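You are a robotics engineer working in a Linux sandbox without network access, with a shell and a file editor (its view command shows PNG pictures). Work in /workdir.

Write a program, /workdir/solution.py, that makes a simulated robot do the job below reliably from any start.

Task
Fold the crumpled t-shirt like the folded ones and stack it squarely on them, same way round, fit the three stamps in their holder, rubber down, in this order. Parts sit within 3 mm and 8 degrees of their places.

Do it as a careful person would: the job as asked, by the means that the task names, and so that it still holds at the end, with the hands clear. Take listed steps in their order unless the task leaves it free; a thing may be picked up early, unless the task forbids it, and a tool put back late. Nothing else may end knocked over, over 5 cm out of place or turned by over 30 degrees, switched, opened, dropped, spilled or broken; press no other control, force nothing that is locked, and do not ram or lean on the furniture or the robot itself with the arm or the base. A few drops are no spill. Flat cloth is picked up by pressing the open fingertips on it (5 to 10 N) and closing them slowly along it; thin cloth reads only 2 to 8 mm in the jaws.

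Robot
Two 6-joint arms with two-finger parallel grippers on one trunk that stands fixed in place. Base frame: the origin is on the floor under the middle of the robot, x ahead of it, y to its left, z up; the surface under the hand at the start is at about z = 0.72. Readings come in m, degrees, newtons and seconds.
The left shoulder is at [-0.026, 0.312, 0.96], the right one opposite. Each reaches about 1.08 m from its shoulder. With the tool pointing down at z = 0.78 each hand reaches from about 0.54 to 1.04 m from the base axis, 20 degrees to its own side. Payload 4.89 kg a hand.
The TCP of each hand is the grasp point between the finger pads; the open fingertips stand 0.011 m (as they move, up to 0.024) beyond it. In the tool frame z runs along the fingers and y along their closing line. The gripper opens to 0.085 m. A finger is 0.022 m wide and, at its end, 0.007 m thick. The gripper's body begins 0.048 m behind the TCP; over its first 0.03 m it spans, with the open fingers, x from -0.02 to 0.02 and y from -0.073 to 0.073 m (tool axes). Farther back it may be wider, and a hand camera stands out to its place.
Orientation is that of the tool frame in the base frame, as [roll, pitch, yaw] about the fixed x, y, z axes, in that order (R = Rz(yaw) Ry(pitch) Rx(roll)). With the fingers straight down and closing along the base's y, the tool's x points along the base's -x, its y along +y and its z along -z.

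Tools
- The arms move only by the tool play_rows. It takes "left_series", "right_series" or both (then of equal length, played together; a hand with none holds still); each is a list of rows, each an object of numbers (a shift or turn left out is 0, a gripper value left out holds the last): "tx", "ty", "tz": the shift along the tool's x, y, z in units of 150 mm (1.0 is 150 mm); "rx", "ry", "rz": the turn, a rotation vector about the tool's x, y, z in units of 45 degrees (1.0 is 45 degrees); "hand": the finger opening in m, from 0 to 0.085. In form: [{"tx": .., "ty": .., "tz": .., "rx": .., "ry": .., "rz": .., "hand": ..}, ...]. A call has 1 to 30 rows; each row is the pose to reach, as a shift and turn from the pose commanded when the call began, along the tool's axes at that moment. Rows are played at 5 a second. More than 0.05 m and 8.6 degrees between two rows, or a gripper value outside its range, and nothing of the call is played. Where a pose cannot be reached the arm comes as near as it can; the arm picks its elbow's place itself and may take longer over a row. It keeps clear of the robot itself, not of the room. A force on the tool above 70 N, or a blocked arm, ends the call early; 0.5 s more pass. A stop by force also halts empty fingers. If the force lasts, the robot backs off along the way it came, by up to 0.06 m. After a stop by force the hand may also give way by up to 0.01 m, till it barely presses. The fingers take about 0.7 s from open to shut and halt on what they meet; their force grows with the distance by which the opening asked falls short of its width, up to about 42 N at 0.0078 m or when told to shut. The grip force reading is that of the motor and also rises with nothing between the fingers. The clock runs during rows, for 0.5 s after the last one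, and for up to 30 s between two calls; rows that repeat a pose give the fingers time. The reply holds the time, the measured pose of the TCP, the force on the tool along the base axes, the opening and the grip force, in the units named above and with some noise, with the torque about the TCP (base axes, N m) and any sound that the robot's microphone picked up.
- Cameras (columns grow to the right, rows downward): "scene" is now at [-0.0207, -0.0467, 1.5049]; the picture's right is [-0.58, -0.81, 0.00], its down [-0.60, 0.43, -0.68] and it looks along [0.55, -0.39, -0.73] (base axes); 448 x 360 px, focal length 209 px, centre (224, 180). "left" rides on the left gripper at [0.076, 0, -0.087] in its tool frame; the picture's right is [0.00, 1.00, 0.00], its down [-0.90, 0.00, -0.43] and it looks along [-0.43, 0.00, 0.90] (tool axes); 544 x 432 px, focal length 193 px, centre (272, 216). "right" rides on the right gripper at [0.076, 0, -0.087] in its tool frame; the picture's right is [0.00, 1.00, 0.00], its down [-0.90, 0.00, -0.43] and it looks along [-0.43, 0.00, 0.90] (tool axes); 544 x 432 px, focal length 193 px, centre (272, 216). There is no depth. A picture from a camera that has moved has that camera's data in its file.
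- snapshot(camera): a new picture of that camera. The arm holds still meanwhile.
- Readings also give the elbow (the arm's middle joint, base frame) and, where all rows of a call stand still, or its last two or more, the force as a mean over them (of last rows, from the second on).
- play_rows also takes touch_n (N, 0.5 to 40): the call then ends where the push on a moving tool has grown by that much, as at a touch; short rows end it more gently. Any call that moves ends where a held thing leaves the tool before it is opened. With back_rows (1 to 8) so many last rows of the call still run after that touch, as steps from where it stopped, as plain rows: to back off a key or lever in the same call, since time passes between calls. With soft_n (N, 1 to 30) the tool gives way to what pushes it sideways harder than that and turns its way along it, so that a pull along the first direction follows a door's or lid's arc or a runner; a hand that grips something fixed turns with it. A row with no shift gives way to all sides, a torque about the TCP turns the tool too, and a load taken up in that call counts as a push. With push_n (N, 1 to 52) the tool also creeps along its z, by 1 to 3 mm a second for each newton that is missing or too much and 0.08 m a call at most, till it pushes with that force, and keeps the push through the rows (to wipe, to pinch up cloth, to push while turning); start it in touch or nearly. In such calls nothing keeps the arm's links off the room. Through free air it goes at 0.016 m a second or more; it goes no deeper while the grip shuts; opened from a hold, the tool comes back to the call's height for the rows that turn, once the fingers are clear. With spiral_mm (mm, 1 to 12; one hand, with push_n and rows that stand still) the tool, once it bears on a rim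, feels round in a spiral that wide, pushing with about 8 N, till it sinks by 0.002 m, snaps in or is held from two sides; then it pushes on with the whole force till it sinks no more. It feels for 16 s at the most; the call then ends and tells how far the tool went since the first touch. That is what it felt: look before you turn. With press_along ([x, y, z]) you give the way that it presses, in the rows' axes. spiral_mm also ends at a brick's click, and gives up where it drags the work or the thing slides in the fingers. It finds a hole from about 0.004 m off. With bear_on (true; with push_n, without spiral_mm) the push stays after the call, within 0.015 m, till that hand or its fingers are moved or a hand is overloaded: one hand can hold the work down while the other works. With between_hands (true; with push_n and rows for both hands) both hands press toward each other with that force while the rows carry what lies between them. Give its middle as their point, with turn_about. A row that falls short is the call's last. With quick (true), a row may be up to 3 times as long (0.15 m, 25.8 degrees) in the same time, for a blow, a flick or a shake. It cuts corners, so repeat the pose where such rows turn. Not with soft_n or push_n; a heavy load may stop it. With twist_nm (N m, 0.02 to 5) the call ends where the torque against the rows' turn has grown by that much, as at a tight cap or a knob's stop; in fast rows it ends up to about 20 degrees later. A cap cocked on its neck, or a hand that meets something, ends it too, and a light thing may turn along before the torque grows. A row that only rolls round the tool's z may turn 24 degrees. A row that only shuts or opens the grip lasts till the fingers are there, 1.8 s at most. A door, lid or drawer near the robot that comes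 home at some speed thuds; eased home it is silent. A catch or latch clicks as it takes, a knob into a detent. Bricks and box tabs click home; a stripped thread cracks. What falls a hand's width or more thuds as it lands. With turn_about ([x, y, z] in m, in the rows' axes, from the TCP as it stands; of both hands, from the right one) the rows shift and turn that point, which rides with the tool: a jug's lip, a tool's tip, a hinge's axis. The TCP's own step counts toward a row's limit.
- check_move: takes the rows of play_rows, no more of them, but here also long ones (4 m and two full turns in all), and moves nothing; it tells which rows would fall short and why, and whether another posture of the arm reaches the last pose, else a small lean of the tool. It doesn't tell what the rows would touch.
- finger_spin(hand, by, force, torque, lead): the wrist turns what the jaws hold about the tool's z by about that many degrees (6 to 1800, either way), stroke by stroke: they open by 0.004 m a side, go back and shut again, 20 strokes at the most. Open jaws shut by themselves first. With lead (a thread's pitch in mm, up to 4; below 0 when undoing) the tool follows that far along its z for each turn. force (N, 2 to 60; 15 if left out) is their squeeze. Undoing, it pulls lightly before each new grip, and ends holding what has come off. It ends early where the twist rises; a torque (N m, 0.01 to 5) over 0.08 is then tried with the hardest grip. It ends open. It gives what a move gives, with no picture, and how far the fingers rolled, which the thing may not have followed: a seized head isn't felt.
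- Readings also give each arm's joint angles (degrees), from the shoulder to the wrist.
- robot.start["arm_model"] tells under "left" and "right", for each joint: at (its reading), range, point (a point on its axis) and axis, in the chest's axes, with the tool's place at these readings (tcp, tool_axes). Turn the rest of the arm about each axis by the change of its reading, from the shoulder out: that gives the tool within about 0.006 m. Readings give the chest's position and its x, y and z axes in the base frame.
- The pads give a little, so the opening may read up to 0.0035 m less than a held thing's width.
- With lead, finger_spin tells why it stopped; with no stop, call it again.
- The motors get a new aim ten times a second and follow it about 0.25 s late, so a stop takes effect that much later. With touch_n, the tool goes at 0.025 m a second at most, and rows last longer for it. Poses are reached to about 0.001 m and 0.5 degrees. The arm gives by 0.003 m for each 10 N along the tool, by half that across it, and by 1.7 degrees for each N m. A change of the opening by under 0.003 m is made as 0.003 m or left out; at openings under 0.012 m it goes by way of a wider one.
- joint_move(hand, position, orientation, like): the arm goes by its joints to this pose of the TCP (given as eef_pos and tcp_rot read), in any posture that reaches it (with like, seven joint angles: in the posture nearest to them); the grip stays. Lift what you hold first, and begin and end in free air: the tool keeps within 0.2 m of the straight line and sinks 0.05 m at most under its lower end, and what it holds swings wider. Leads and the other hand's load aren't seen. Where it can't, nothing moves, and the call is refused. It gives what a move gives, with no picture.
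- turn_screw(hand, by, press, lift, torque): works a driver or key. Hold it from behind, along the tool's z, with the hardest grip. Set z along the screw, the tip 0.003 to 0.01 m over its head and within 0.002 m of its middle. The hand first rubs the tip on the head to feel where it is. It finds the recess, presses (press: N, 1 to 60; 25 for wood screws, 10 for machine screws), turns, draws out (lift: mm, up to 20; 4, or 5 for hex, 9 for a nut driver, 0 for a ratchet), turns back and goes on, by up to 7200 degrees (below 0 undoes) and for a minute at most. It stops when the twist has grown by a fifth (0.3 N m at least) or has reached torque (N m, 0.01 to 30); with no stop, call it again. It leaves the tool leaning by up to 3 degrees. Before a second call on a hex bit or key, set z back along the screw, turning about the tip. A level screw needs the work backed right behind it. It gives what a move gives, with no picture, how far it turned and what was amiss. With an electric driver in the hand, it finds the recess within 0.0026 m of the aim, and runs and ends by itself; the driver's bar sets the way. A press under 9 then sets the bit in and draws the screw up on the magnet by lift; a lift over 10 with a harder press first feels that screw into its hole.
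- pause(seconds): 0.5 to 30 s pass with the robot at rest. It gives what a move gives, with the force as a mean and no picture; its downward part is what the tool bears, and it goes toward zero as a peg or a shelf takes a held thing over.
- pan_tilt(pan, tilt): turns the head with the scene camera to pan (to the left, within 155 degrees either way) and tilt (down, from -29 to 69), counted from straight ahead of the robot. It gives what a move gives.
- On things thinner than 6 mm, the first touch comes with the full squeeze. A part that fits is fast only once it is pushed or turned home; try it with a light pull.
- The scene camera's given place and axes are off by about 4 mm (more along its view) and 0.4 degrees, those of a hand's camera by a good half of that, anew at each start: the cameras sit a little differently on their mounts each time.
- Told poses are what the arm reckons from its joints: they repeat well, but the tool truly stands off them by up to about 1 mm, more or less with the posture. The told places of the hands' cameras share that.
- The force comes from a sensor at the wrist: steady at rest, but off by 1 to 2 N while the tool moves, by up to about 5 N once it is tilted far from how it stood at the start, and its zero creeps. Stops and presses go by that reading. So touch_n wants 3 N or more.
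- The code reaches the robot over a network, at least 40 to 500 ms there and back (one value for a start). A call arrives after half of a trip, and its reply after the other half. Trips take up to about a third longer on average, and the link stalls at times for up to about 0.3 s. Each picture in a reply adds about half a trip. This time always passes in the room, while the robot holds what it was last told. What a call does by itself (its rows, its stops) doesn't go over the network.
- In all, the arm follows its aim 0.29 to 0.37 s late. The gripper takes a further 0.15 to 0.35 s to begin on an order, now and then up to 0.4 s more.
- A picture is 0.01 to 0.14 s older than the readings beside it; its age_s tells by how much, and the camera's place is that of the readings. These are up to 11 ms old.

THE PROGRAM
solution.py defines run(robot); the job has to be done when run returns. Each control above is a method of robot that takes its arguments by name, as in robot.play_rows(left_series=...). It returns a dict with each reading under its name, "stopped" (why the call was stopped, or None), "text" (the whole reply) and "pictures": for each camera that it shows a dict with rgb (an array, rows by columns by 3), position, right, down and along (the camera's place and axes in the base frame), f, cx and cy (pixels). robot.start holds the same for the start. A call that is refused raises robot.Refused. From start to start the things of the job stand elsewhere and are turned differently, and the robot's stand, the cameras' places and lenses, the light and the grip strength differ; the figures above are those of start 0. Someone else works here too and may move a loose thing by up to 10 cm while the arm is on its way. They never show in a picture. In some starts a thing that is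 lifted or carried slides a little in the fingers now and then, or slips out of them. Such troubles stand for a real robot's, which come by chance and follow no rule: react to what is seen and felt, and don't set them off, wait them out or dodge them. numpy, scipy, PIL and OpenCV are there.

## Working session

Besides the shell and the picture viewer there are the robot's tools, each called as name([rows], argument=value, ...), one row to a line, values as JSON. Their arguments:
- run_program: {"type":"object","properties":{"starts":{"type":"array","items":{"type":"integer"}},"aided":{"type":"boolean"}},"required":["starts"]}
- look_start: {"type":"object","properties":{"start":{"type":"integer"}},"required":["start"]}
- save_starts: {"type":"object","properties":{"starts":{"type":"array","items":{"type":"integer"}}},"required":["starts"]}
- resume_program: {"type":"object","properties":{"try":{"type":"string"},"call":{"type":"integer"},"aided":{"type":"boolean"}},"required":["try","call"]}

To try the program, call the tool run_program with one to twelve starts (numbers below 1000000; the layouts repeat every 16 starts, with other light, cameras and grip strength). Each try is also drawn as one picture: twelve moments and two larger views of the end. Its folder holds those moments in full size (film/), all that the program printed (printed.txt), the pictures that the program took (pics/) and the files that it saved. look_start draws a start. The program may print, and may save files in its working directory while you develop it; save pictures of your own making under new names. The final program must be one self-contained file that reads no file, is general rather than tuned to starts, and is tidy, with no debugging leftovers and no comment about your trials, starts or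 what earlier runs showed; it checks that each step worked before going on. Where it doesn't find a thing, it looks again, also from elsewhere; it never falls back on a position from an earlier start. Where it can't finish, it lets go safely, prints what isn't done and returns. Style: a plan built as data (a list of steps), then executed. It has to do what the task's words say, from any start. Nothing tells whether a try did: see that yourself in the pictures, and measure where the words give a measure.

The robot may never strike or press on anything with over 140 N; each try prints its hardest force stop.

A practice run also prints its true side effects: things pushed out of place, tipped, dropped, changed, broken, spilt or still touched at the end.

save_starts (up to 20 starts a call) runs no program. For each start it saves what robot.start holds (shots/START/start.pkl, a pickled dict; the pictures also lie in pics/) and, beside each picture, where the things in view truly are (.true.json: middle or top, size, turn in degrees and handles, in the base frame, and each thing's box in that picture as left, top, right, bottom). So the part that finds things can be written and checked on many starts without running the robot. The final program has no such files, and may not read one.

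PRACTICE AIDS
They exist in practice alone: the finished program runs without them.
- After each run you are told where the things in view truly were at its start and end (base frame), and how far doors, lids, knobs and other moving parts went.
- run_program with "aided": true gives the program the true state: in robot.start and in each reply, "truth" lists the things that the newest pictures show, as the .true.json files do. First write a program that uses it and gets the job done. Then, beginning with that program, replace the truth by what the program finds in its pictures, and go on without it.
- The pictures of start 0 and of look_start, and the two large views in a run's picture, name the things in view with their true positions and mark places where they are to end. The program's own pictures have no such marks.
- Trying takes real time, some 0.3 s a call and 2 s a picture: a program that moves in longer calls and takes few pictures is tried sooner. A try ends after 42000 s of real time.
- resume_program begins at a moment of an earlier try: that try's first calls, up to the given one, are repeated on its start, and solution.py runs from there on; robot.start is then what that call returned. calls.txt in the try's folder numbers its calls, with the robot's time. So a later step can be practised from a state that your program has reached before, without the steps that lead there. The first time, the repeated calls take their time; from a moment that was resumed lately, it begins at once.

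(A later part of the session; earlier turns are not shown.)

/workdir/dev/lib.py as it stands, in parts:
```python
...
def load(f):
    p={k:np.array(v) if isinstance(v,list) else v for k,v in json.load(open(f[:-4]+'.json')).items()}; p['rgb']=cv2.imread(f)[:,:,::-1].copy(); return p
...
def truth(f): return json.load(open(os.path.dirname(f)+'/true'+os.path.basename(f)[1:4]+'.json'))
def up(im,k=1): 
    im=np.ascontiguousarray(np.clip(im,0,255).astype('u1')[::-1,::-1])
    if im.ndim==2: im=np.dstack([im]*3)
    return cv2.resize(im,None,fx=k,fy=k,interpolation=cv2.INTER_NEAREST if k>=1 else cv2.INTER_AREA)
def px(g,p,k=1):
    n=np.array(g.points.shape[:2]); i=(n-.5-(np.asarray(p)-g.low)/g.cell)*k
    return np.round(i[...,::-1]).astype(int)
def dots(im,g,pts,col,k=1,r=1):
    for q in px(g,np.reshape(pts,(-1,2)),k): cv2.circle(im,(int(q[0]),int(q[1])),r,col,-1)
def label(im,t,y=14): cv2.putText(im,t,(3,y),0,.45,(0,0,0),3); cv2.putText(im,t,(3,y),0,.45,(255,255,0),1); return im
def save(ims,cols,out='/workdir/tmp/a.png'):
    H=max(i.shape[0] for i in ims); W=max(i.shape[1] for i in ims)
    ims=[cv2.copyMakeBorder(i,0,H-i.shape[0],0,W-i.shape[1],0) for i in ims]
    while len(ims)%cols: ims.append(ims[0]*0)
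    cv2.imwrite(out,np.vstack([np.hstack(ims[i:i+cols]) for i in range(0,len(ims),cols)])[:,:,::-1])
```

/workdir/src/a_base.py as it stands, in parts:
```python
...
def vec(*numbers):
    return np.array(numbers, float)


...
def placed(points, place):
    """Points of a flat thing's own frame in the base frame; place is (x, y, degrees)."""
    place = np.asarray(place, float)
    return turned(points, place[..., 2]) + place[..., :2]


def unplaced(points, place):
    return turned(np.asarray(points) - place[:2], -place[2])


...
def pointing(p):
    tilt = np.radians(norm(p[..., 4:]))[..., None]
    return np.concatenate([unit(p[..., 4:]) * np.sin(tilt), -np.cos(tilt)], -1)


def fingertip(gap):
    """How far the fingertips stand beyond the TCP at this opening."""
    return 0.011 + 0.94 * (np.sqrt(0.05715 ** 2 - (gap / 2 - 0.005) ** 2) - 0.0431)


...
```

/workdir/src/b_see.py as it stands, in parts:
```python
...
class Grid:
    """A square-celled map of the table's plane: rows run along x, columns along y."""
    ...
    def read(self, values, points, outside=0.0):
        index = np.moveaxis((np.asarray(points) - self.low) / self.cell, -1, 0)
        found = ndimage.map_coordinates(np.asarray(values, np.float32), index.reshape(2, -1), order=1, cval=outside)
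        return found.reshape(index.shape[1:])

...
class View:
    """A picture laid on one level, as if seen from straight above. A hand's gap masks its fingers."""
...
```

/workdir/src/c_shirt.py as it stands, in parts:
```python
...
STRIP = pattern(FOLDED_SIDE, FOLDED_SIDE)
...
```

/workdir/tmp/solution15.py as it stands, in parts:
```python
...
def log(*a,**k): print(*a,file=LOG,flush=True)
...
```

run_program(starts=[0,4,9,13,11,12], aided=true)

```text
start 0: the program ran to its end; ended at 280 s after 89 calls; force stops 0; side effects: pt tee is still touched; picture: runs/018_start0/film.png
truly, at the start (base frame, m): blue t-shirt middle [0.462, -0.886, 0.755], its own corners (two of the hem, then the upper outer ends) [[0.417, -0.899, 0.723], [0.459, -0.899, 0.721], [0.518, -0.95, 0.721], [0.425, -0.788, 0.721]], the middle of its top edge [0.512, -0.863, 0.726], 20% lying open; square stamp middle [0.444, -0.35, 0.736], turned 171.0 degrees; round stamp middle [0.57, -0.093, 0.736], turned -84.0 degrees; oblong stamp middle [0.559, -0.271, 0.736], turned -21.0 degrees; folded blue t-shirt middle [0.376, -0.15, 0.751], turned -89.0 degrees; folded blue t-shirt middle [0.387, -0.157, 0.73], turned -91.0 degrees
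truly, at the end (base frame, m): blue t-shirt middle [0.222, -0.158, 0.877], its own corners (two of the hem, then the upper outer ends) [[0.217, -0.127, 0.898], [0.246, -0.204, 0.939], [0.213, -0.147, 0.934], [0.249, -0.143, 0.823]], the middle of its top edge [0.218, -0.147, 0.978], 11% lying open; square stamp middle [0.444, -0.35, 0.736], turned 171.0 degrees; round stamp middle [0.57, -0.093, 0.736], turned -84.0 degrees; oblong stamp middle [0.559, -0.271, 0.736], turned -21.0 degrees; folded blue t-shirt middle [0.376, -0.15, 0.751], turned -89.0 degrees; folded blue t-shirt middle [0.387, -0.157, 0.73], turned -91.0 degrees
CRASH

start 4: the program ran to its end; ended at 298 s after 99 calls; force stops 0; side effects: pt tee is still touched; picture: runs/018_start4/film.png
truly, at the start (base frame, m): blue t-shirt middle [0.363, -0.822, 0.755], its own corners (two of the hem, then the upper outer ends) [[0.317, -0.821, 0.723], [0.356, -0.833, 0.721], [0.398, -0.9, 0.721], [0.357, -0.718, 0.721]], the middle of its top edge [0.417, -0.815, 0.726], 21% lying open; square stamp middle [0.486, -0.327, 0.736], turned 167.0 degrees; round stamp middle [0.578, -0.001, 0.736], turned 61.0 degrees; oblong stamp middle [0.574, -0.116, 0.736], turned 7.0 degrees; folded blue t-shirt middle [0.385, -0.129, 0.751], turned -84.0 degrees; folded blue t-shirt middle [0.399, -0.132, 0.73], turned -87.0 degrees
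truly, at the end (base frame, m): blue t-shirt middle [0.342, -0.123, 0.779], its own corners (two of the hem, then the upper outer ends) [[0.435, -0.105, 0.763], [0.32, -0.038, 0.751], [0.318, -0.182, 0.784], [0.302, -0.074, 0.785]], the middle of its top edge [0.422, -0.111, 0.775], 25% lying open; square stamp middle [0.486, -0.327, 0.736], turned 167.0 degrees; round stamp middle [0.578, -0.001, 0.736], turned 61.0 degrees; oblong stamp middle [0.574, -0.116, 0.736], turned 7.0 degrees; folded blue t-shirt middle [0.384, -0.129, 0.751], turned -84.0 degrees; folded blue t-shirt middle [0.398, -0.132, 0.73], turned -87.0 degrees
fold in the other side: a move ended early (out of reach)
CRASH

start 9: the program ran to its end; ended at 250 s after 94 calls; force stops 0; side effects: pt pile was pushed out of place; picture: runs/018_start9/film.png
truly, at the start (base frame, m): blue t-shirt middle [0.364, -0.062, 0.755], its own corners (two of the hem, then the upper outer ends) [[0.318, -0.063, 0.723], [0.358, -0.074, 0.721], [0.402, -0.139, 0.721], [0.355, 0.042, 0.721]], the middle of its top edge [0.418, -0.053, 0.726], 21% lying open; square stamp middle [0.424, 0.517, 0.736], turned -64.0 degrees; round stamp middle [0.523, 0.738, 0.736], turned -113.0 degrees; oblong stamp middle [0.55, 0.418, 0.736], turned 35.0 degrees; folded blue t-shirt middle [0.333, 0.703, 0.751], turned -89.0 degrees; gift crate leaflet middle [0.641, -0.23, 0.853], turned 90.0 degrees
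truly, at the end (base frame, m): blue t-shirt middle [0.486, 0.294, 0.734], its own corners (two of the hem, then the upper outer ends) [[0.464, 0.398, 0.724], [0.576, 0.35, 0.734], [0.528, 0.239, 0.731], [0.416, 0.35, 0.733]], the middle of its top edge [0.523, 0.356, 0.749], 27% lying open; square stamp middle [0.424, 0.517, 0.736], turned -64.0 degrees; round stamp middle [0.523, 0.738, 0.736], turned -113.0 degrees; oblong stamp middle [0.526, 0.376, 0.736], turned 57.0 degrees
All steps are done.

start 13: the program ran to its end; ended at 292 s after 105 calls; force stops 0; side effects: pt tee is still touched; picture: runs/018_start13/film.png
truly, at the start (base frame, m): blue t-shirt middle [0.355, -0.019, 0.755], its own corners (two of the hem, then the upper outer ends) [[0.311, -0.006, 0.723], [0.346, -0.028, 0.721], [0.369, -0.103, 0.721], [0.377, 0.083, 0.721]], the middle of its top edge [0.41, -0.026, 0.727], 21% lying open; square stamp middle [0.584, 0.48, 0.736], turned -152.0 degrees; round stamp middle [0.522, 0.744, 0.736], turned -80.0 degrees; oblong stamp middle [0.47, 0.445, 0.736], turned -130.0 degrees; folded blue t-shirt middle [0.333, 0.703, 0.751], turned -89.0 degrees; gift crate leaflet middle [0.641, -0.23, 0.853], turned 90.0 degrees; short divider middle [0.83, -0.075, 0.751], turned 180.0 degrees; short divider middle [0.83, -0.135, 0.751], turned 180.0 degrees
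truly, at the end (base frame, m): blue t-shirt middle [0.212, 0.702, 0.873], its own corners (two of the hem, then the upper outer ends) [[0.285, 0.713, 0.902], [0.242, 0.674, 0.946], [0.216, 0.648, 0.852], [0.268, 0.745, 0.816]], the middle of its top edge [0.216, 0.72, 0.974], 14% lying open; square stamp middle [0.584, 0.48, 0.736], turned -152.0 degrees; round stamp middle [0.522, 0.744, 0.736], turned -80.0 degrees; oblong stamp middle [0.484, 0.473, 0.736], turned -112.0 degrees; folded blue t-shirt middle [0.333, 0.703, 0.751], turned -89.0 degrees; folded blue t-shirt middle [0.344, 0.696, 0.73], turned -91.0 degrees
CRASH

start 11: the program ran to its end; ended at 286 s after 88 calls; force stops 0; side effects: pt tee is still touched; picture: runs/018_start11/film.png
truly, at the start (base frame, m): blue t-shirt middle [0.424, -0.176, 0.755], its own corners (two of the hem, then the upper outer ends) [[0.379, -0.186, 0.723], [0.421, -0.189, 0.721], [0.477, -0.243, 0.721], [0.394, -0.076, 0.721]], the middle of its top edge [0.476, -0.156, 0.726], 21% lying open; square stamp middle [0.606, 0.388, 0.736], turned -104.0 degrees; round stamp middle [0.565, 0.624, 0.736], turned -83.0 degrees; oblong stamp middle [0.572, 0.698, 0.736], turned 159.0 degrees; folded blue t-shirt middle [0.38, 0.557, 0.751], turned -90.0 degrees; folded blue t-shirt middle [0.391, 0.549, 0.73], turned -92.0 degrees
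truly, at the end (base frame, m): blue t-shirt middle [0.57, 0.219, 0.735], its own corners (two of the hem, then the upper outer ends) [[0.591, 0.315, 0.735], [0.637, 0.278, 0.731], [0.625, 0.175, 0.737], [0.487, 0.223, 0.73]], the middle of its top edge [0.591, 0.303, 0.756], 25% lying open; square stamp middle [0.606, 0.388, 0.736], turned -104.0 degrees; round stamp middle [0.565, 0.624, 0.736], turned -83.0 degrees; oblong stamp middle [0.572, 0.698, 0.736], turned 159.0 degrees; folded blue t-shirt middle [0.391, 0.549, 0.73], turned -92.0 degrees; folded blue t-shirt middle [0.38, 0.557, 0.751], turned -90.0 degrees; red towel middle [0.974, 0.044, 0.745], its own corners [[1.003, 0.037, 0.724], [0.936, 0.109, 0.724], [0.962, -0.032, 0.759], [1.031, -0.086, 0.724]], 23% lying open; gift crate middle [0.985, 0.44, 0.741], turned 90.0 degrees
CRASH

start 12: the program ran to its end; ended at 254 s after 97 calls; force stops 0; side effects: pt tee is still touched; picture: runs/018_start12/film.png
truly, at the start (base frame, m): blue t-shirt middle [0.462, -0.009, 0.755], its own corners (two of the hem, then the upper outer ends) [[0.416, -0.017, 0.723], [0.458, -0.021, 0.721], [0.512, -0.078, 0.721], [0.436, 0.092, 0.721]], the middle of its top edge [0.514, 0.009, 0.727], 20% lying open; square stamp middle [0.504, 0.436, 0.736], turned 160.0 degrees; round stamp middle [0.575, 0.737, 0.736], turned -90.0 degrees; oblong stamp middle [0.585, 0.549, 0.736], turned 137.0 degrees; folded blue t-shirt middle [0.383, 0.653, 0.751], turned -89.0 degrees; folded blue t-shirt middle [0.394, 0.646, 0.73], turned -91.0 degrees; gift crate leaflet middle [0.691, -0.28, 0.853], turned 90.0 degrees
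truly, at the end (base frame, m): blue t-shirt middle [0.255, 0.658, 0.912], its own corners (two of the hem, then the upper outer ends) [[0.264, 0.762, 0.867], [0.268, 0.636, 0.995], [0.251, 0.694, 0.941], [0.262, 0.686, 0.949]], the middle of its top edge [0.262, 0.659, 0.972], 12% lying open; square stamp middle [0.504, 0.436, 0.736], turned 160.0 degrees; round stamp middle [0.575, 0.737, 0.736], turned -90.0 degrees; oblong stamp middle [0.585, 0.549, 0.736], turned 137.0 degrees; folded blue t-shirt middle [0.383, 0.653, 0.751], turned -89.0 degrees; folded blue t-shirt middle [0.394, 0.646, 0.73], turned -91.0 degrees
CRASH
```

```bash
cd /workdir; for L in 0 4 9 13 11 12; do echo "== $L"; grep -E 'SEEN|VARIANT|PRINT|treat|STOP|reach|Error' runs/018_start$L/log.txt | grep -v 'pull_taut' | sed 's/\[[^]]*\] 0\.7[0-9]* //' | cut -c1-170; done; N=10 python dev/seq.py 18 0 4 9 13 11 12 && echo ok
```

```text
== 0
SEEN 73 folded x -0.224 0.005 y -0.093 0.132 thick 58 share 0.94
VARIANT saw 0.72 0.05825275760420771
SEEN 85 saw x -0.245 -0.013 y -0.086 0.099 thick 60 share 0.94
VARIANT drag 0.762 0.0795075362611774
    if t-T0>CAP*60: raise RuntimeError('time cap')
RuntimeError: time cap
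== 4
      ['left hand out of reach, approached as far as the arm can: row 18 (row 18: the arm would meet the other arm; short by 0.011 m and 0.0 degrees)', 'right hand out of
PRINT fold in the other side: a move ended early (out of reach)
SEEN 76 folded x -0.215 -0.004 y -0.101 0.098 thick 61 share 0.85
VARIANT saw 0.72 0.06503275661513705
SEEN 88 saw x -0.231 -0.014 y -0.093 0.094 thick 50 share 1.00
VARIANT two 0.762 0.03373061593365148
SEEN 96 two x -0.236 -0.014 y -0.115 0.100 thick 52 share 0.86
VARIANT base 0.762 0.11520888101222829
    if t-T0>CAP*60: raise RuntimeError('time cap')
RuntimeError: time cap
== 9
SEEN 73 folded x -0.218 -0.002 y -0.095 0.114 thick 39 share 1.00
VARIANT drag 0.72 0.01760032025774365
SEEN 85 drag x -0.215 -0.016 y -0.087 0.084 thick 6 share 1.00
VARIANT saw 0.762 0.13480163057422337
92 pinch left=8 push_=6 real 21 t 245.8 STOP 8 (left hand): the held thing left the tool l [0.3491, 0.7002, 0.7844] F[-0.2, 0.1, 0.7] g0.0/21.7
treat the fingers caught no cloth
PRINT All steps are done.
== 13
SEEN 99 folded x -0.215 0.011 y -0.106 0.111 thick 54 share 0.87
VARIANT saw 0.72 0.05765483103065378
    if t-T0>CAP*60: raise RuntimeError('time cap')
RuntimeError: time cap
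== 11
    if t-T0>CAP*60: raise RuntimeError('time cap')
RuntimeError: time cap
== 12
SEEN 73 folded x -0.220 -0.001 y -0.097 0.094 thick 38 share 0.99
VARIANT oversaw 0.72 0.03575330852882462
SEEN 85 oversaw x -0.228 -0.002 y -0.089 0.098 thick 43 share 0.92
VARIANT base 0.762 0.1293760074242932
SEEN 93 base x -0.216 -0.006 y -0.088 0.093 thick 51 share 0.95
VARIANT saw 0.762 0.1293760074242932
    if t-T0>CAP*60: raise RuntimeError('time cap')
RuntimeError: time cap
ok
```

View /workdir/tmp/a.png

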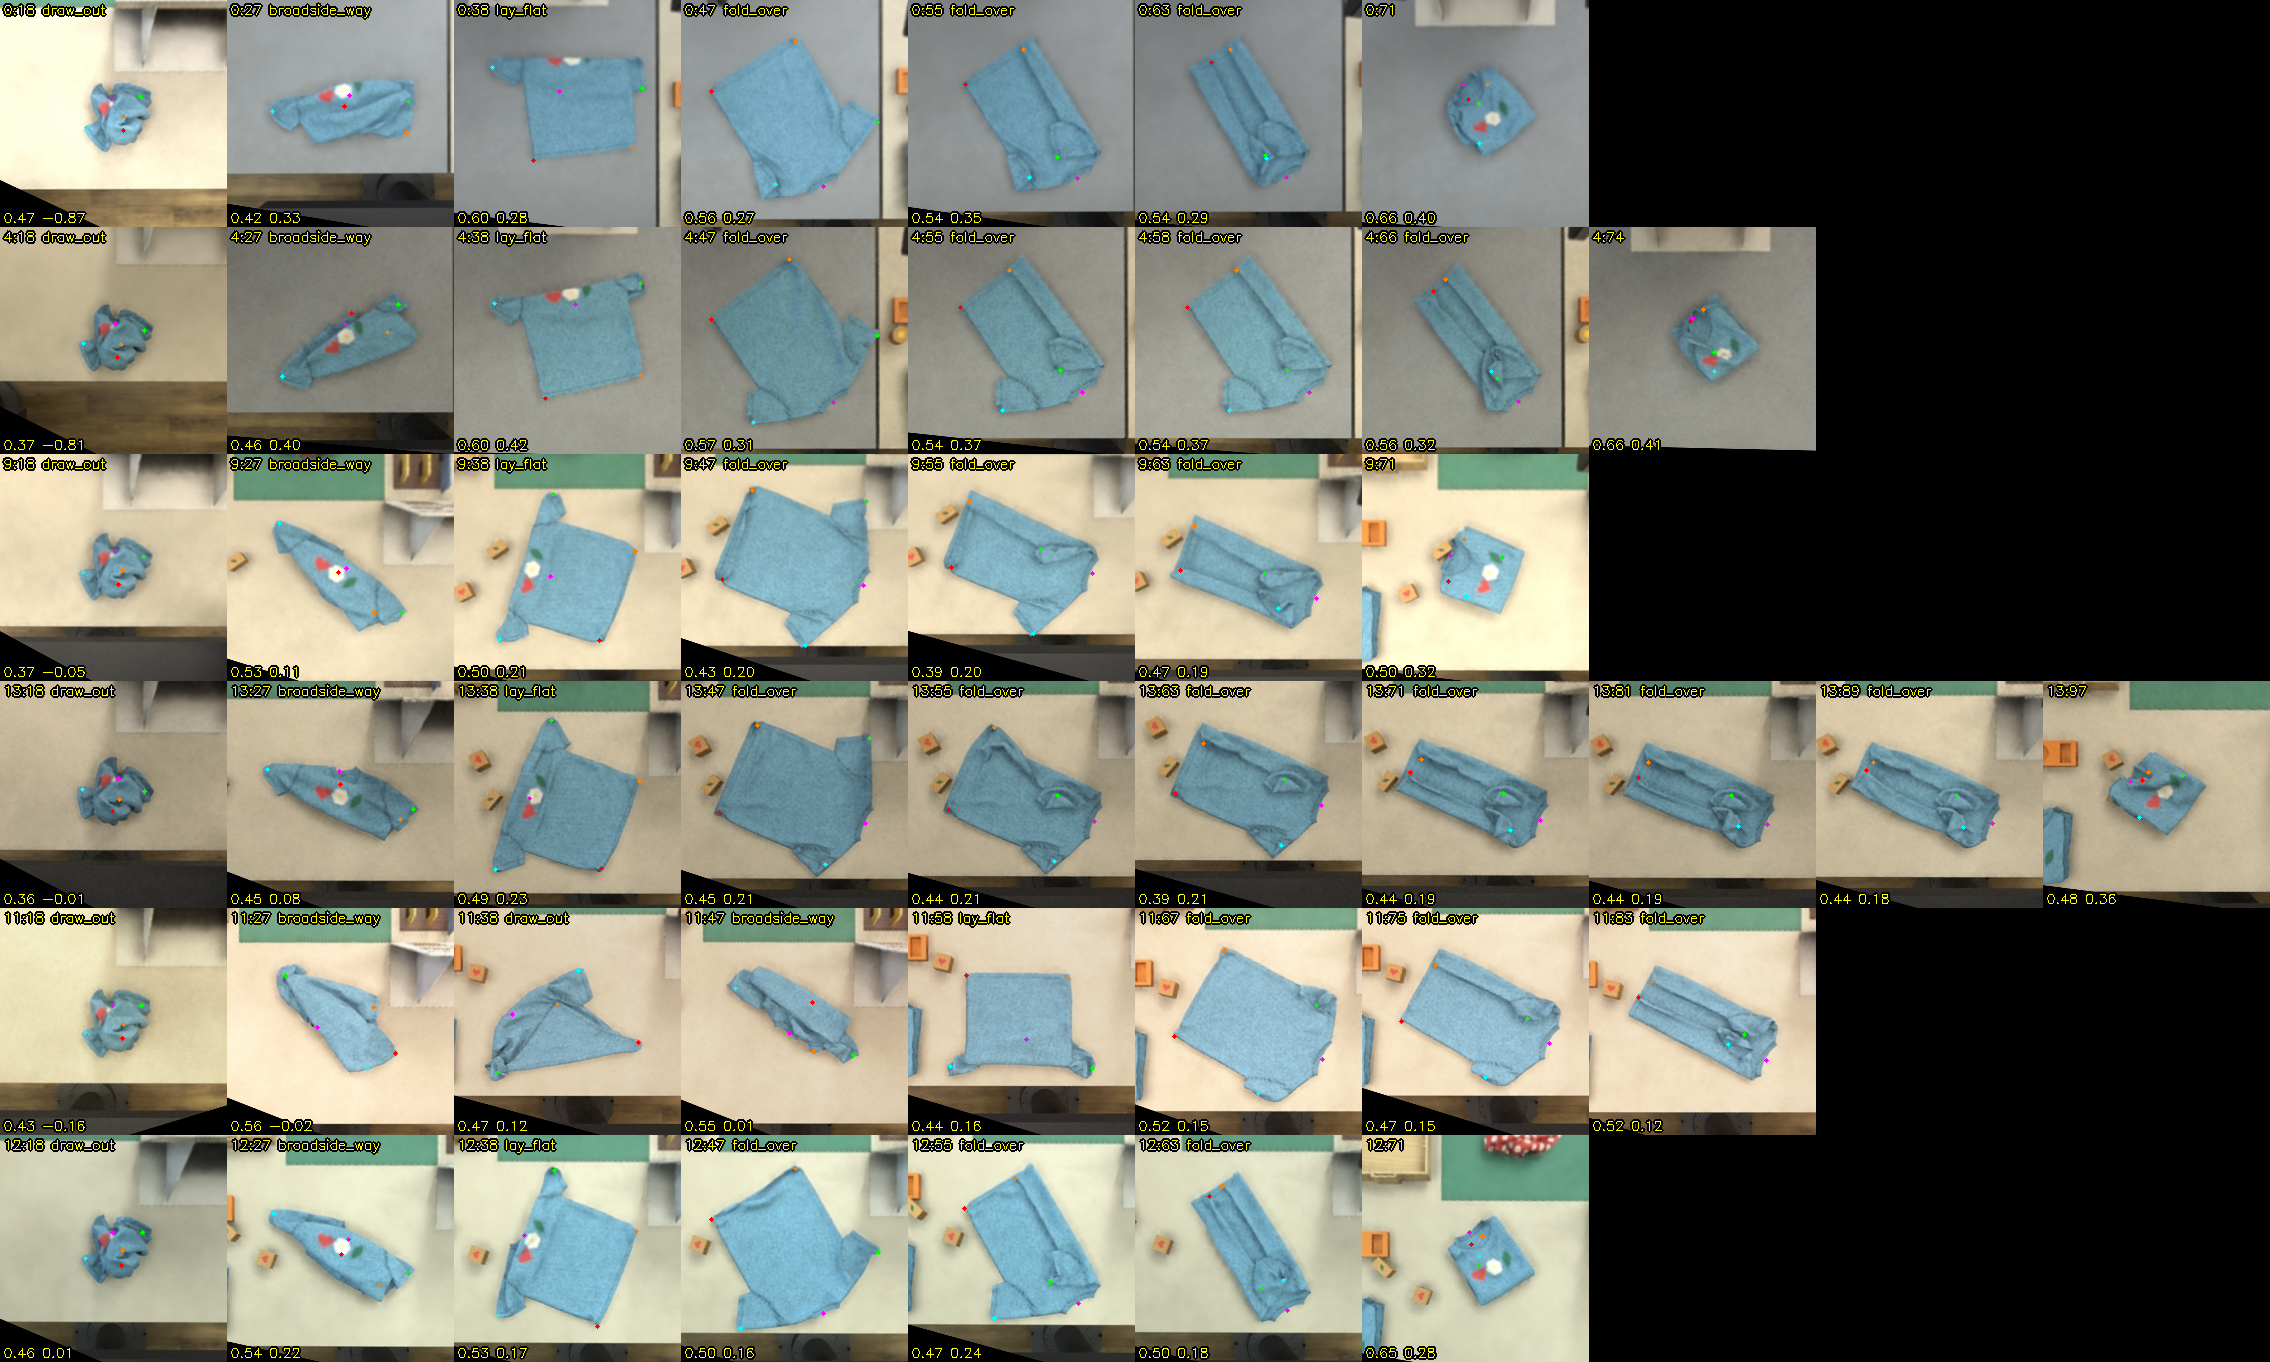

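```bash
cd /workdir && N=7 python dev/stk.py 18 0 4 9 13 12 && cp tmp/a.png tmp/b.png && N=10 python dev/seq.py 18 0 4 9 13 11 12; sed -n '/SEEN 73/,$p' runs/018_start9/log.txt | cut -c1-260
```

```text
SEEN 73 folded [0.5421, 0.4073, 66.758] 0.72 x -0.218 -0.002 y -0.095 0.114 thick 39 share 1.00
   corners [[-0.025, 0.108], [-0.218, 0.1], [-0.213, -0.096], [-0.018, -0.101], [-0.011, -0.0]] {'name': 'folded blue t-shirt', 'centre': [0.333, 0.703, 0.751], 'size': [0.189, 0.229, 0.021], 'yaw': -89.0, 'tilt': 0, 'foot_top_z': [0.741, 0.762]}
74 look left=6 right=6 real 6 t 208.1  l [0.3314, 0.7038, 1.0871] F[0.0, 0.0, 0.3] g0.0852/0.1 r [0.0205, -0.7697, 1.1999] F[-0.3, 0.2, 0.8] g0.0304/0.0
75 snap left find_pile-look 0.3 0.759
  # find_pile packet 1.00 [0.438 0.704 0.951] area 0.0348 cpu 0.0
  # vcarry packet 1.00 [ 0.537  0.409 67.016] area 0.0408 cpu 0.0
  # vcarry best_way 0.018 lroll@1.0:18,lself@3.0:75 {'left': ([0.51, 0.36, 0.75, 157.02], [0.4, 0.7, 0.8, 90.95, -20.0, -0.33])} cpu 0.1
VARIANT drag 0.72 0.01760032025774365
76 pinch left=10 right=10 real 8 t 211.2  l [0.5253, 0.383, 0.7933] F[0.0, 0.0, 0.3] g0.0604/0.1 r [0.0202, -0.7701, 1.2005] F[-0.1, 0.2, 0.4] g0.0304/0.1
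77 pinch left=4 real 35 t 213.0  l [0.5267, 0.3839, 0.7453] F[0.5, 2.3, 5.9] g0.0664/2.3
78 pinch left=8 push_=6 real 111 t 215.4  l [0.5159, 0.3565, 0.7483] F[1.0, 3.1, 6.2] g0.0348/8.5
79 carry left=19 real 73 t 219.9  l [0.1737, 0.7003, 0.9949] F[0.2, 0.4, 0.1] g0.034/9.2
80 peek pan=70.0 tilt=48 real 11 t 221.9 
81 snap scene vcarry-peek 0.27 0.768
82 vcarry left=13 real 20 t 225.5  l [0.3967, 0.7036, 0.8046] F[0.4, 0.3, -0.1] g0.034/9.2
83 release left=7 real 16 t 228.1  l [0.445, 0.7023, 0.8922] F[0.3, 0.3, -0.4] g0.0604/0.0
84 look left=6 right=6 real 12 t 230.1  l [0.3313, 0.7022, 1.0825] F[0.1, 0.4, -0.6] g0.0852/0.1 r [0.02, -0.7701, 1.1997] F[-0.2, 0.0, 0.6] g0.0304/0.0
85 snap left seen-look 0.27 0.768
  # seen packet 1.00 [0.434 0.702 0.684] area 0.0309 cpu 0.0
SEEN 85 drag [0.4383, 0.7042, 0.9506] 0.762 x -0.215 -0.016 y -0.087 0.084 thick 6 share 1.00
   corners [[-0.001, -0.279], [-0.085, -0.457], [0.095, -0.535], [0.172, -0.353], [0.079, -0.35]] {'name': 'folded blue t-shirt', 'centre': [0.333, 0.703, 0.751], 'size': [0.189, 0.229, 0.021], 'yaw': -89.0, 'tilt': 0, 'foot_top_z': [0.741, 0.762]}
  # vcarry packet 1.00 [0.434 0.702 0.684] area 0.0309 cpu 0.0
  # vcarry best_way 0.135 lself@2.0:135,lnear@0.0:145 {'left': ([0.36, 0.7, 0.79, 90.68], [0.4, 0.7, 0.8, 90.95, -20.0, -0.33])} cpu 0.1
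VARIANT saw 0.762 0.13480163057422337
86 pinch left=6 right=6 real 13 t 232.5  l [0.3939, 0.7, 0.8357] F[0.3, 0.1, 0.4] g0.0604/0.0 r [0.0198, -0.7701, 1.1996] F[0.0, -0.2, 0.5] g0.0304/0.1
87 pinch left=4 real 9 t 234.1  l [0.3944, 0.7013, 0.7859] F[-0.2, 0.1, 0.2] g0.0604/0.1
88 pinch left=8 push_=6 real 21 t 236.5  l [0.3641, 0.7002, 0.7826] F[2.0, -0.3, 2.2] g0.0/21.0
89 pinch left=4 real 19 t 238.9  l [0.3865, 0.7008, 0.7846] F[-0.3, 0.6, 0.1] g0.0604/0.1
90 pinch left=8 push_=6 real 20 t 241.2  l [0.3566, 0.7008, 0.7819] F[2.3, -0.2, 3.3] g0.0/20.4
91 pinch left=4 real 20 t 243.4  l [0.3783, 0.7002, 0.7863] F[0.2, 0.0, 0.5] g0.0604/0.0
92 pinch left=8 push_=6 real 21 t 245.8 STOP 8 (left hand): the held thing left the tool l [0.3491, 0.7002, 0.7844] F[-0.2, 0.1, 0.7] g0.0/21.7
treat the fingers caught no cloth
93 release left=5 real 16 t 248.0  l [0.351, 0.7001, 0.8739] F[0.2, 0.4, 0.1] g0.02/0.1
94  left=6 right=6 real 12 t 250.0  l [0.0205, 0.7699, 1.2001] F[0.1, 0.5, 0.1] g0.02/0.0 r [0.0204, -0.7698, 1.1997] F[0.0, 0.0, 0.7] g0.0304/0.0
PRINT All steps are done.
```

View /workdir/tmp/b.png

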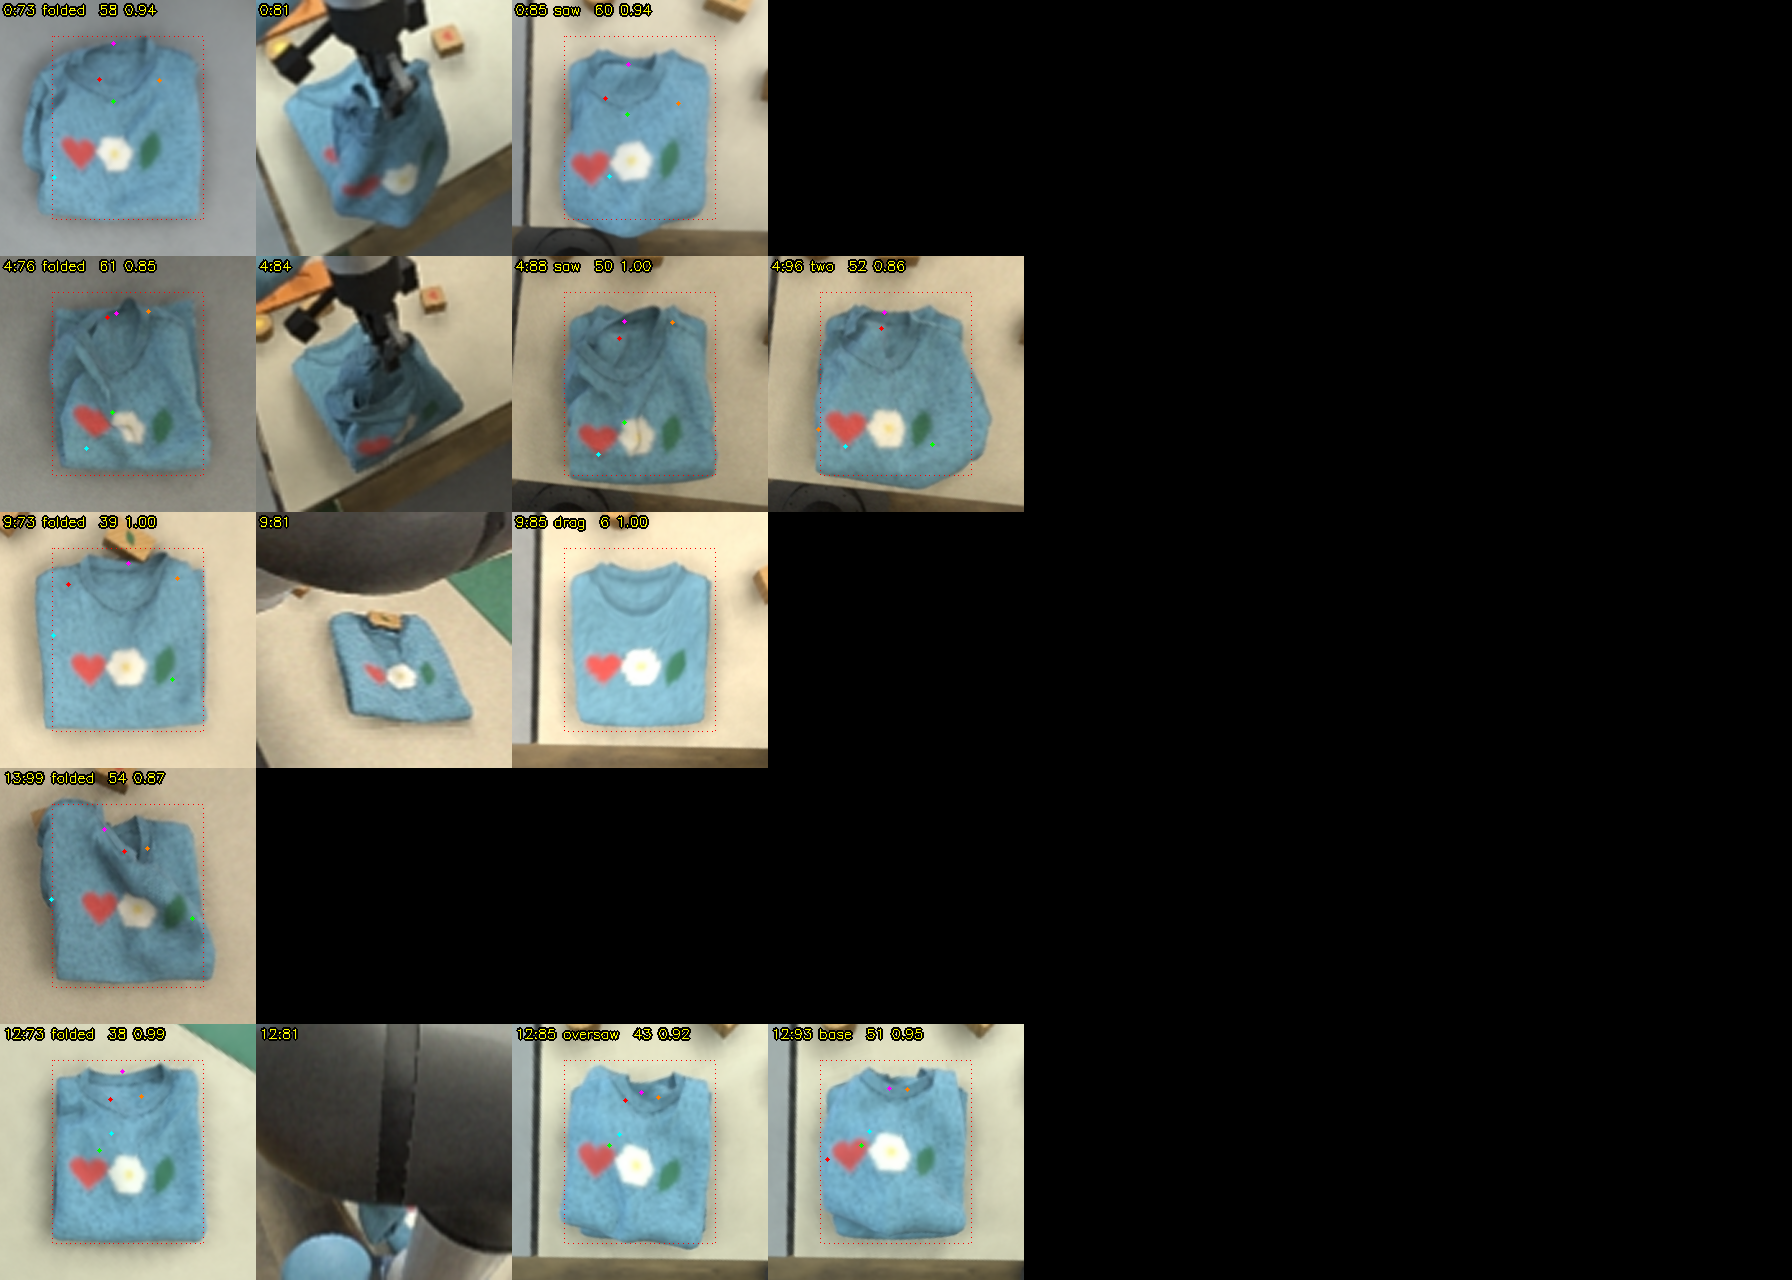

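```bash
cd /workdir && for L in 0 4 9 13 11 12; do echo "== $L"; awk '/ real /{for(i=1;i<=NF;i++){if($i=="real")r=$(i+1); if($i=="t")t=$(i+1)}; R[$2]+=r; T[$2]+=t-p; p=t; S+=r} END{for(k in R) printf "%s %d/%ds  ",k,R[k],T[k]; print "total",S,p}' runs/018_start$L/log.txt; done; awk '/ real /{for(i=1;i<=NF;i++){if($i=="real")r=$(i+1); if($i=="t")t=$(i+1)}; printf "%s %s %d %.1f | ",$1,$2,r,t-p; p=t}' runs/018_start12/log.txt; grep -E 'pinch left|pinch right' runs/018_start{0,4,13,12}/log.txt | grep push | tail -40 | awk '{printf "%s %s ", substr($1,6,16), $NF; for(i=1;i<NF;i++) if($i ~ /^g0/) printf "%s ",$i; print ""}'
```

```text
== 0
vcarry 582/5s  carry 1272/21s  survey 37/16s  peek 242/1s  fold_over 708/9s  lay_down 539/11s  release 1001/19s  pinch 2341/111s  pull_taut 92/3s  look 300/79s  total 7114 279.4
== 4
vcarry 357/8s  carry 1276/21s  survey 31/14s  peek 118/1s  fold_over 528/9s  lay_down 453/11s  release 1130/22s  pinch 2920/123s  pull_taut 70/3s  look 259/83s  total 7142 298.2
== 9
vcarry 20/3s  carry 617/16s  survey 31/13s  peek 11/2s  fold_over 433/8s  lay_down 519/10s  release 584/19s  left=6 12/2s  pinch 1692/104s  pull_taut 89/2s  look 179/66s  total 4187 250.0
== 13
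carry 972/16s  survey 33/14s  fold_over 1039/13s  lay_down 449/10s  release 1066/23s  pinch 3227/128s  pull_taut 57/3s  look 304/80s  total 7147 291.9
== 11
carry 1198/22s  survey 33/16s  fold_over 786/8s  lay_down 1137/17s  release 854/17s  pinch 2728/128s  pull_taut 308/6s  look 245/69s  total 7289 286.0
== 12
vcarry 708/7s  carry 1688/21s  survey 34/13s  peek 213/1s  fold_over 634/8s  lay_down 403/9s  release 818/19s  pinch 2582/97s  pull_taut 83/3s  look 203/71s  total 7366 253.9
1 survey 13 4.2 | 4 survey 3 1.6 | 6 survey 4 1.8 | 9 survey 7 3.0 | 12 survey 7 2.6 | 15 look 10 4.3 | 17 look 70 33.2 | 19 pinch 36 13.1 | 20 pinch 36 1.4 | 22 pinch 121 3.2 | 23 carry 88 3.1 | 24 lay_down 99 3.7 | 25 release 42 2.3 | 26 look 6 2.1 | 28 pinch 32 12.9 | 29 pinch 15 1.5 | 31 pinch 76 2.4 | 32 carry 53 2.3 | 33 pull_taut 83 3.2 | 34 carry 61 2.7 | 35 lay_down 55 2.7 | 36 release 34 2.3 | 37 look 13 5.0 | 39 pinch 15 5.9 | 40 pinch 19 1.5 | 42 pinch 106 2.4 | 43 carry 300 3.5 | 44 lay_down 249 3.2 | 45 release 165 2.7 | 46 look 17 4.6 | 48 pinch 24 6.8 | 49 pinch 43 1.5 | 51 pinch 157 3.0 | 52 fold_over 129 2.5 | 53 release 100 2.2 | 54 look 20 5.1 | 56 pinch 24 7.0 | 57 pinch 45 2.3 | 59 pinch 87 2.4 | 60 fold_over 145 2.7 | 61 release 201 2.3 | 62 look 16 4.1 | 64 pinch 22 5.8 | 65 pinch 73 1.5 | 67 pinch 256 2.4 | 68 fold_over 360 3.7 | 69 release 72 2.5 | 70 look 18 4.8 | 72 look 5 1.8 | 74 look 6 2.2 | 76 pinch 8 2.9 | 77 pinch 31 1.5 | 78 pinch 154 3.2 | 79 carry 465 4.9 | 80 peek 213 1.9 | 82 vcarry 532 4.4 | 83 release 93 2.5 | 84 look 11 2.0 | 86 pinch 11 2.1 | 87 pinch 52 1.5 | 88 pinch 566 2.9 | 89 carry 366 2.5 | 90 vcarry 176 2.9 | 91 release 111 2.6 | 92 look 11 2.0 | 94 pinch 10 2.2 | 95 pinch 46 1.5 | 96 pinch 517 2.9 | 97 carry 355 2.5 | 018_start0/log.t g0.004/11.7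 
018_start0/log.t g0.002/41.3 g0.0023/42.0 
018_start0/log.t g0.0023/41.8 g0.0036/41.7 
018_start0/log.t g0.0023/36.6 g0.0026/41.6 
018_start0/log.t g0.0036/41.5 g0.0023/41.2 
018_start0/log.t g0.0033/42.0 g0.0033/41.8 
018_start0/log.t g0.004/34.2 
018_start0/log.t g0.0036/41.4 
018_start4/log.t g0.0032/28.6 
018_start4/log.t g0.0032/28.9 g0.0032/28.7 
018_start4/log.t g0.0032/28.9 g0.0028/28.4 
018_start4/log.t g0.0044/8.7 g0.0024/28.4 
018_start4/log.t g0.004/6.2 g0.0028/29.1 
018_start4/log.t g0.0024/28.6 
018_start4/log.t g0.0048/16.8 
018_start4/log.t g0.004/6.8 g0.0088/3.1 
018_start4/log.t g0.004/28.7 
018_start13/log. g0.0027/19.4 
018_start13/log. g0.0027/7.0 g0.0025/21.3 
018_start13/log. g0.0035/20.5 g0.0045/20.6 
018_start13/log. g0.0045/3.7 
018_start13/log. g0.0032/20.8 
018_start13/log. g0.0055/4.7 g0.0027/20.9 
018_start13/log. g0.0/16.9 
018_start13/log. g0.0015/21.2 
018_start13/log. g0.0025/21.1 
018_start13/log. g0.004/21.0 g0.0053/5.2 
018_start13/log. g0.004/20.1 
018_start12/log. g0.0035/10.1 
018_start12/log. g0.0023/19.7 g0.0031/19.4 
018_start12/log. g0.0035/20.3 g0.0035/19.9 
018_start12/log. g0.0031/17.4 g0.0023/19.5 
018_start12/log. g0.0031/19.6 g0.0031/19.7 
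018_start12/log. g0.0062/6.1 g0.0043/12.6 
018_start12/log. g0.0086/15.2 
018_start12/log. g0.0082/10.2 
018_start12/log. g0.0082/18.3 
```

```bash
cd /workdir && cat > dev/folds.py <<'E'
# folds.py run:start ... : each look from flat to packet in the shirt's frame, with pinch starts (yellow) and ends (white)
exec(open('/workdir/dev/lib.py').read())
import re
class G2:
    def __init__(s,pl,lo,hi,c): g=Grid(lo,hi,c); s.own=g; s.points=placed(g.points,pl); s.cell=c
rows=[]; K=float(os.environ.get('K',.0016))
for a in sys.argv[1:]:
    run,L=a.split(':'); d=f'/workdir/runs/{int(run):03d}_start{L}'; lg=open(d+'/log.txt').read().split('\n'); row=[]; pl=None
    for f in sorted(glob.glob(d+'/s*find_shirt*png')):
        n=int(os.path.basename(f)[1:4]); i=next(k for k,l in enumerate(lg) if l.startswith('%d snap'%n)); blk=[]
        for l in lg[i+1:]:
            if l[:1].isdigit(): break
            blk.append(l)
        fits=[l for l in blk if ' find ' in l and 'shirt_as' in l]; ways=[l for l in blk if 'fold_over best_way' in l]
        if fits: m=max(fits[-3:],key=lambda l:float(re.search(r'\] (\S+) \[',l)[1])); pl=vec(*map(float,re.search(r'\] \S+ \[([^\]]*)\]',m)[1].split()))
        elif pl is None or not any('packet' in l for l in blk): continue
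        p=load(f); g=G2(pl,(-.5,-.25 if not row else -.13),(.03,.25),K) if fits and len(row)<2 else G2(pl,(-.5,-.14),(.03,.14),K)
        if len(row)==1: g=G2(pl,(-.5,-.25),(.03,.16),K)
        im=up(View(p,g,.732).rgb); dots(im,g.own,STRIP[0][::2],(255,255,0),1,0)
        for w,col in zip(p.get('own',[])[:4],((255,0,0),(255,128,0),(0,255,0),(0,255,255))): dots(im,g.own,unplaced(w[:2],pl),col,1,2)
        if ways:
            w=max(ways,key=lambda l:float(l.split()[3]));
            for s,e in eval(re.search(r'\{.*\}',w)[0]).values():
                e=vec(*e); e=e[:3]+fingertip(0)*pointing(e); cv2.arrowedLine(im,tuple(map(int,px(g.own,unplaced(s[:2],pl)))),tuple(map(int,px(g.own,unplaced(e[:2],pl)))),(255,255,255),1,cv2.LINE_AA,0,.08)
        t=truth(f).get('blue t-shirt',{}); row.append(label(im,'%s:%d %.0f'%(a,n,1000*t.get('top_z',.72)-720)))
    if row: rows.append(np.hstack(row[:int(os.environ.get('M',7))]))
save(rows,int(os.environ.get('N',2)))
E
M=5 python dev/folds.py 18:0 18:4 18:9 18:13 18:11 18:12 15:1 15:10 && echo ok
```

```text
ok
```

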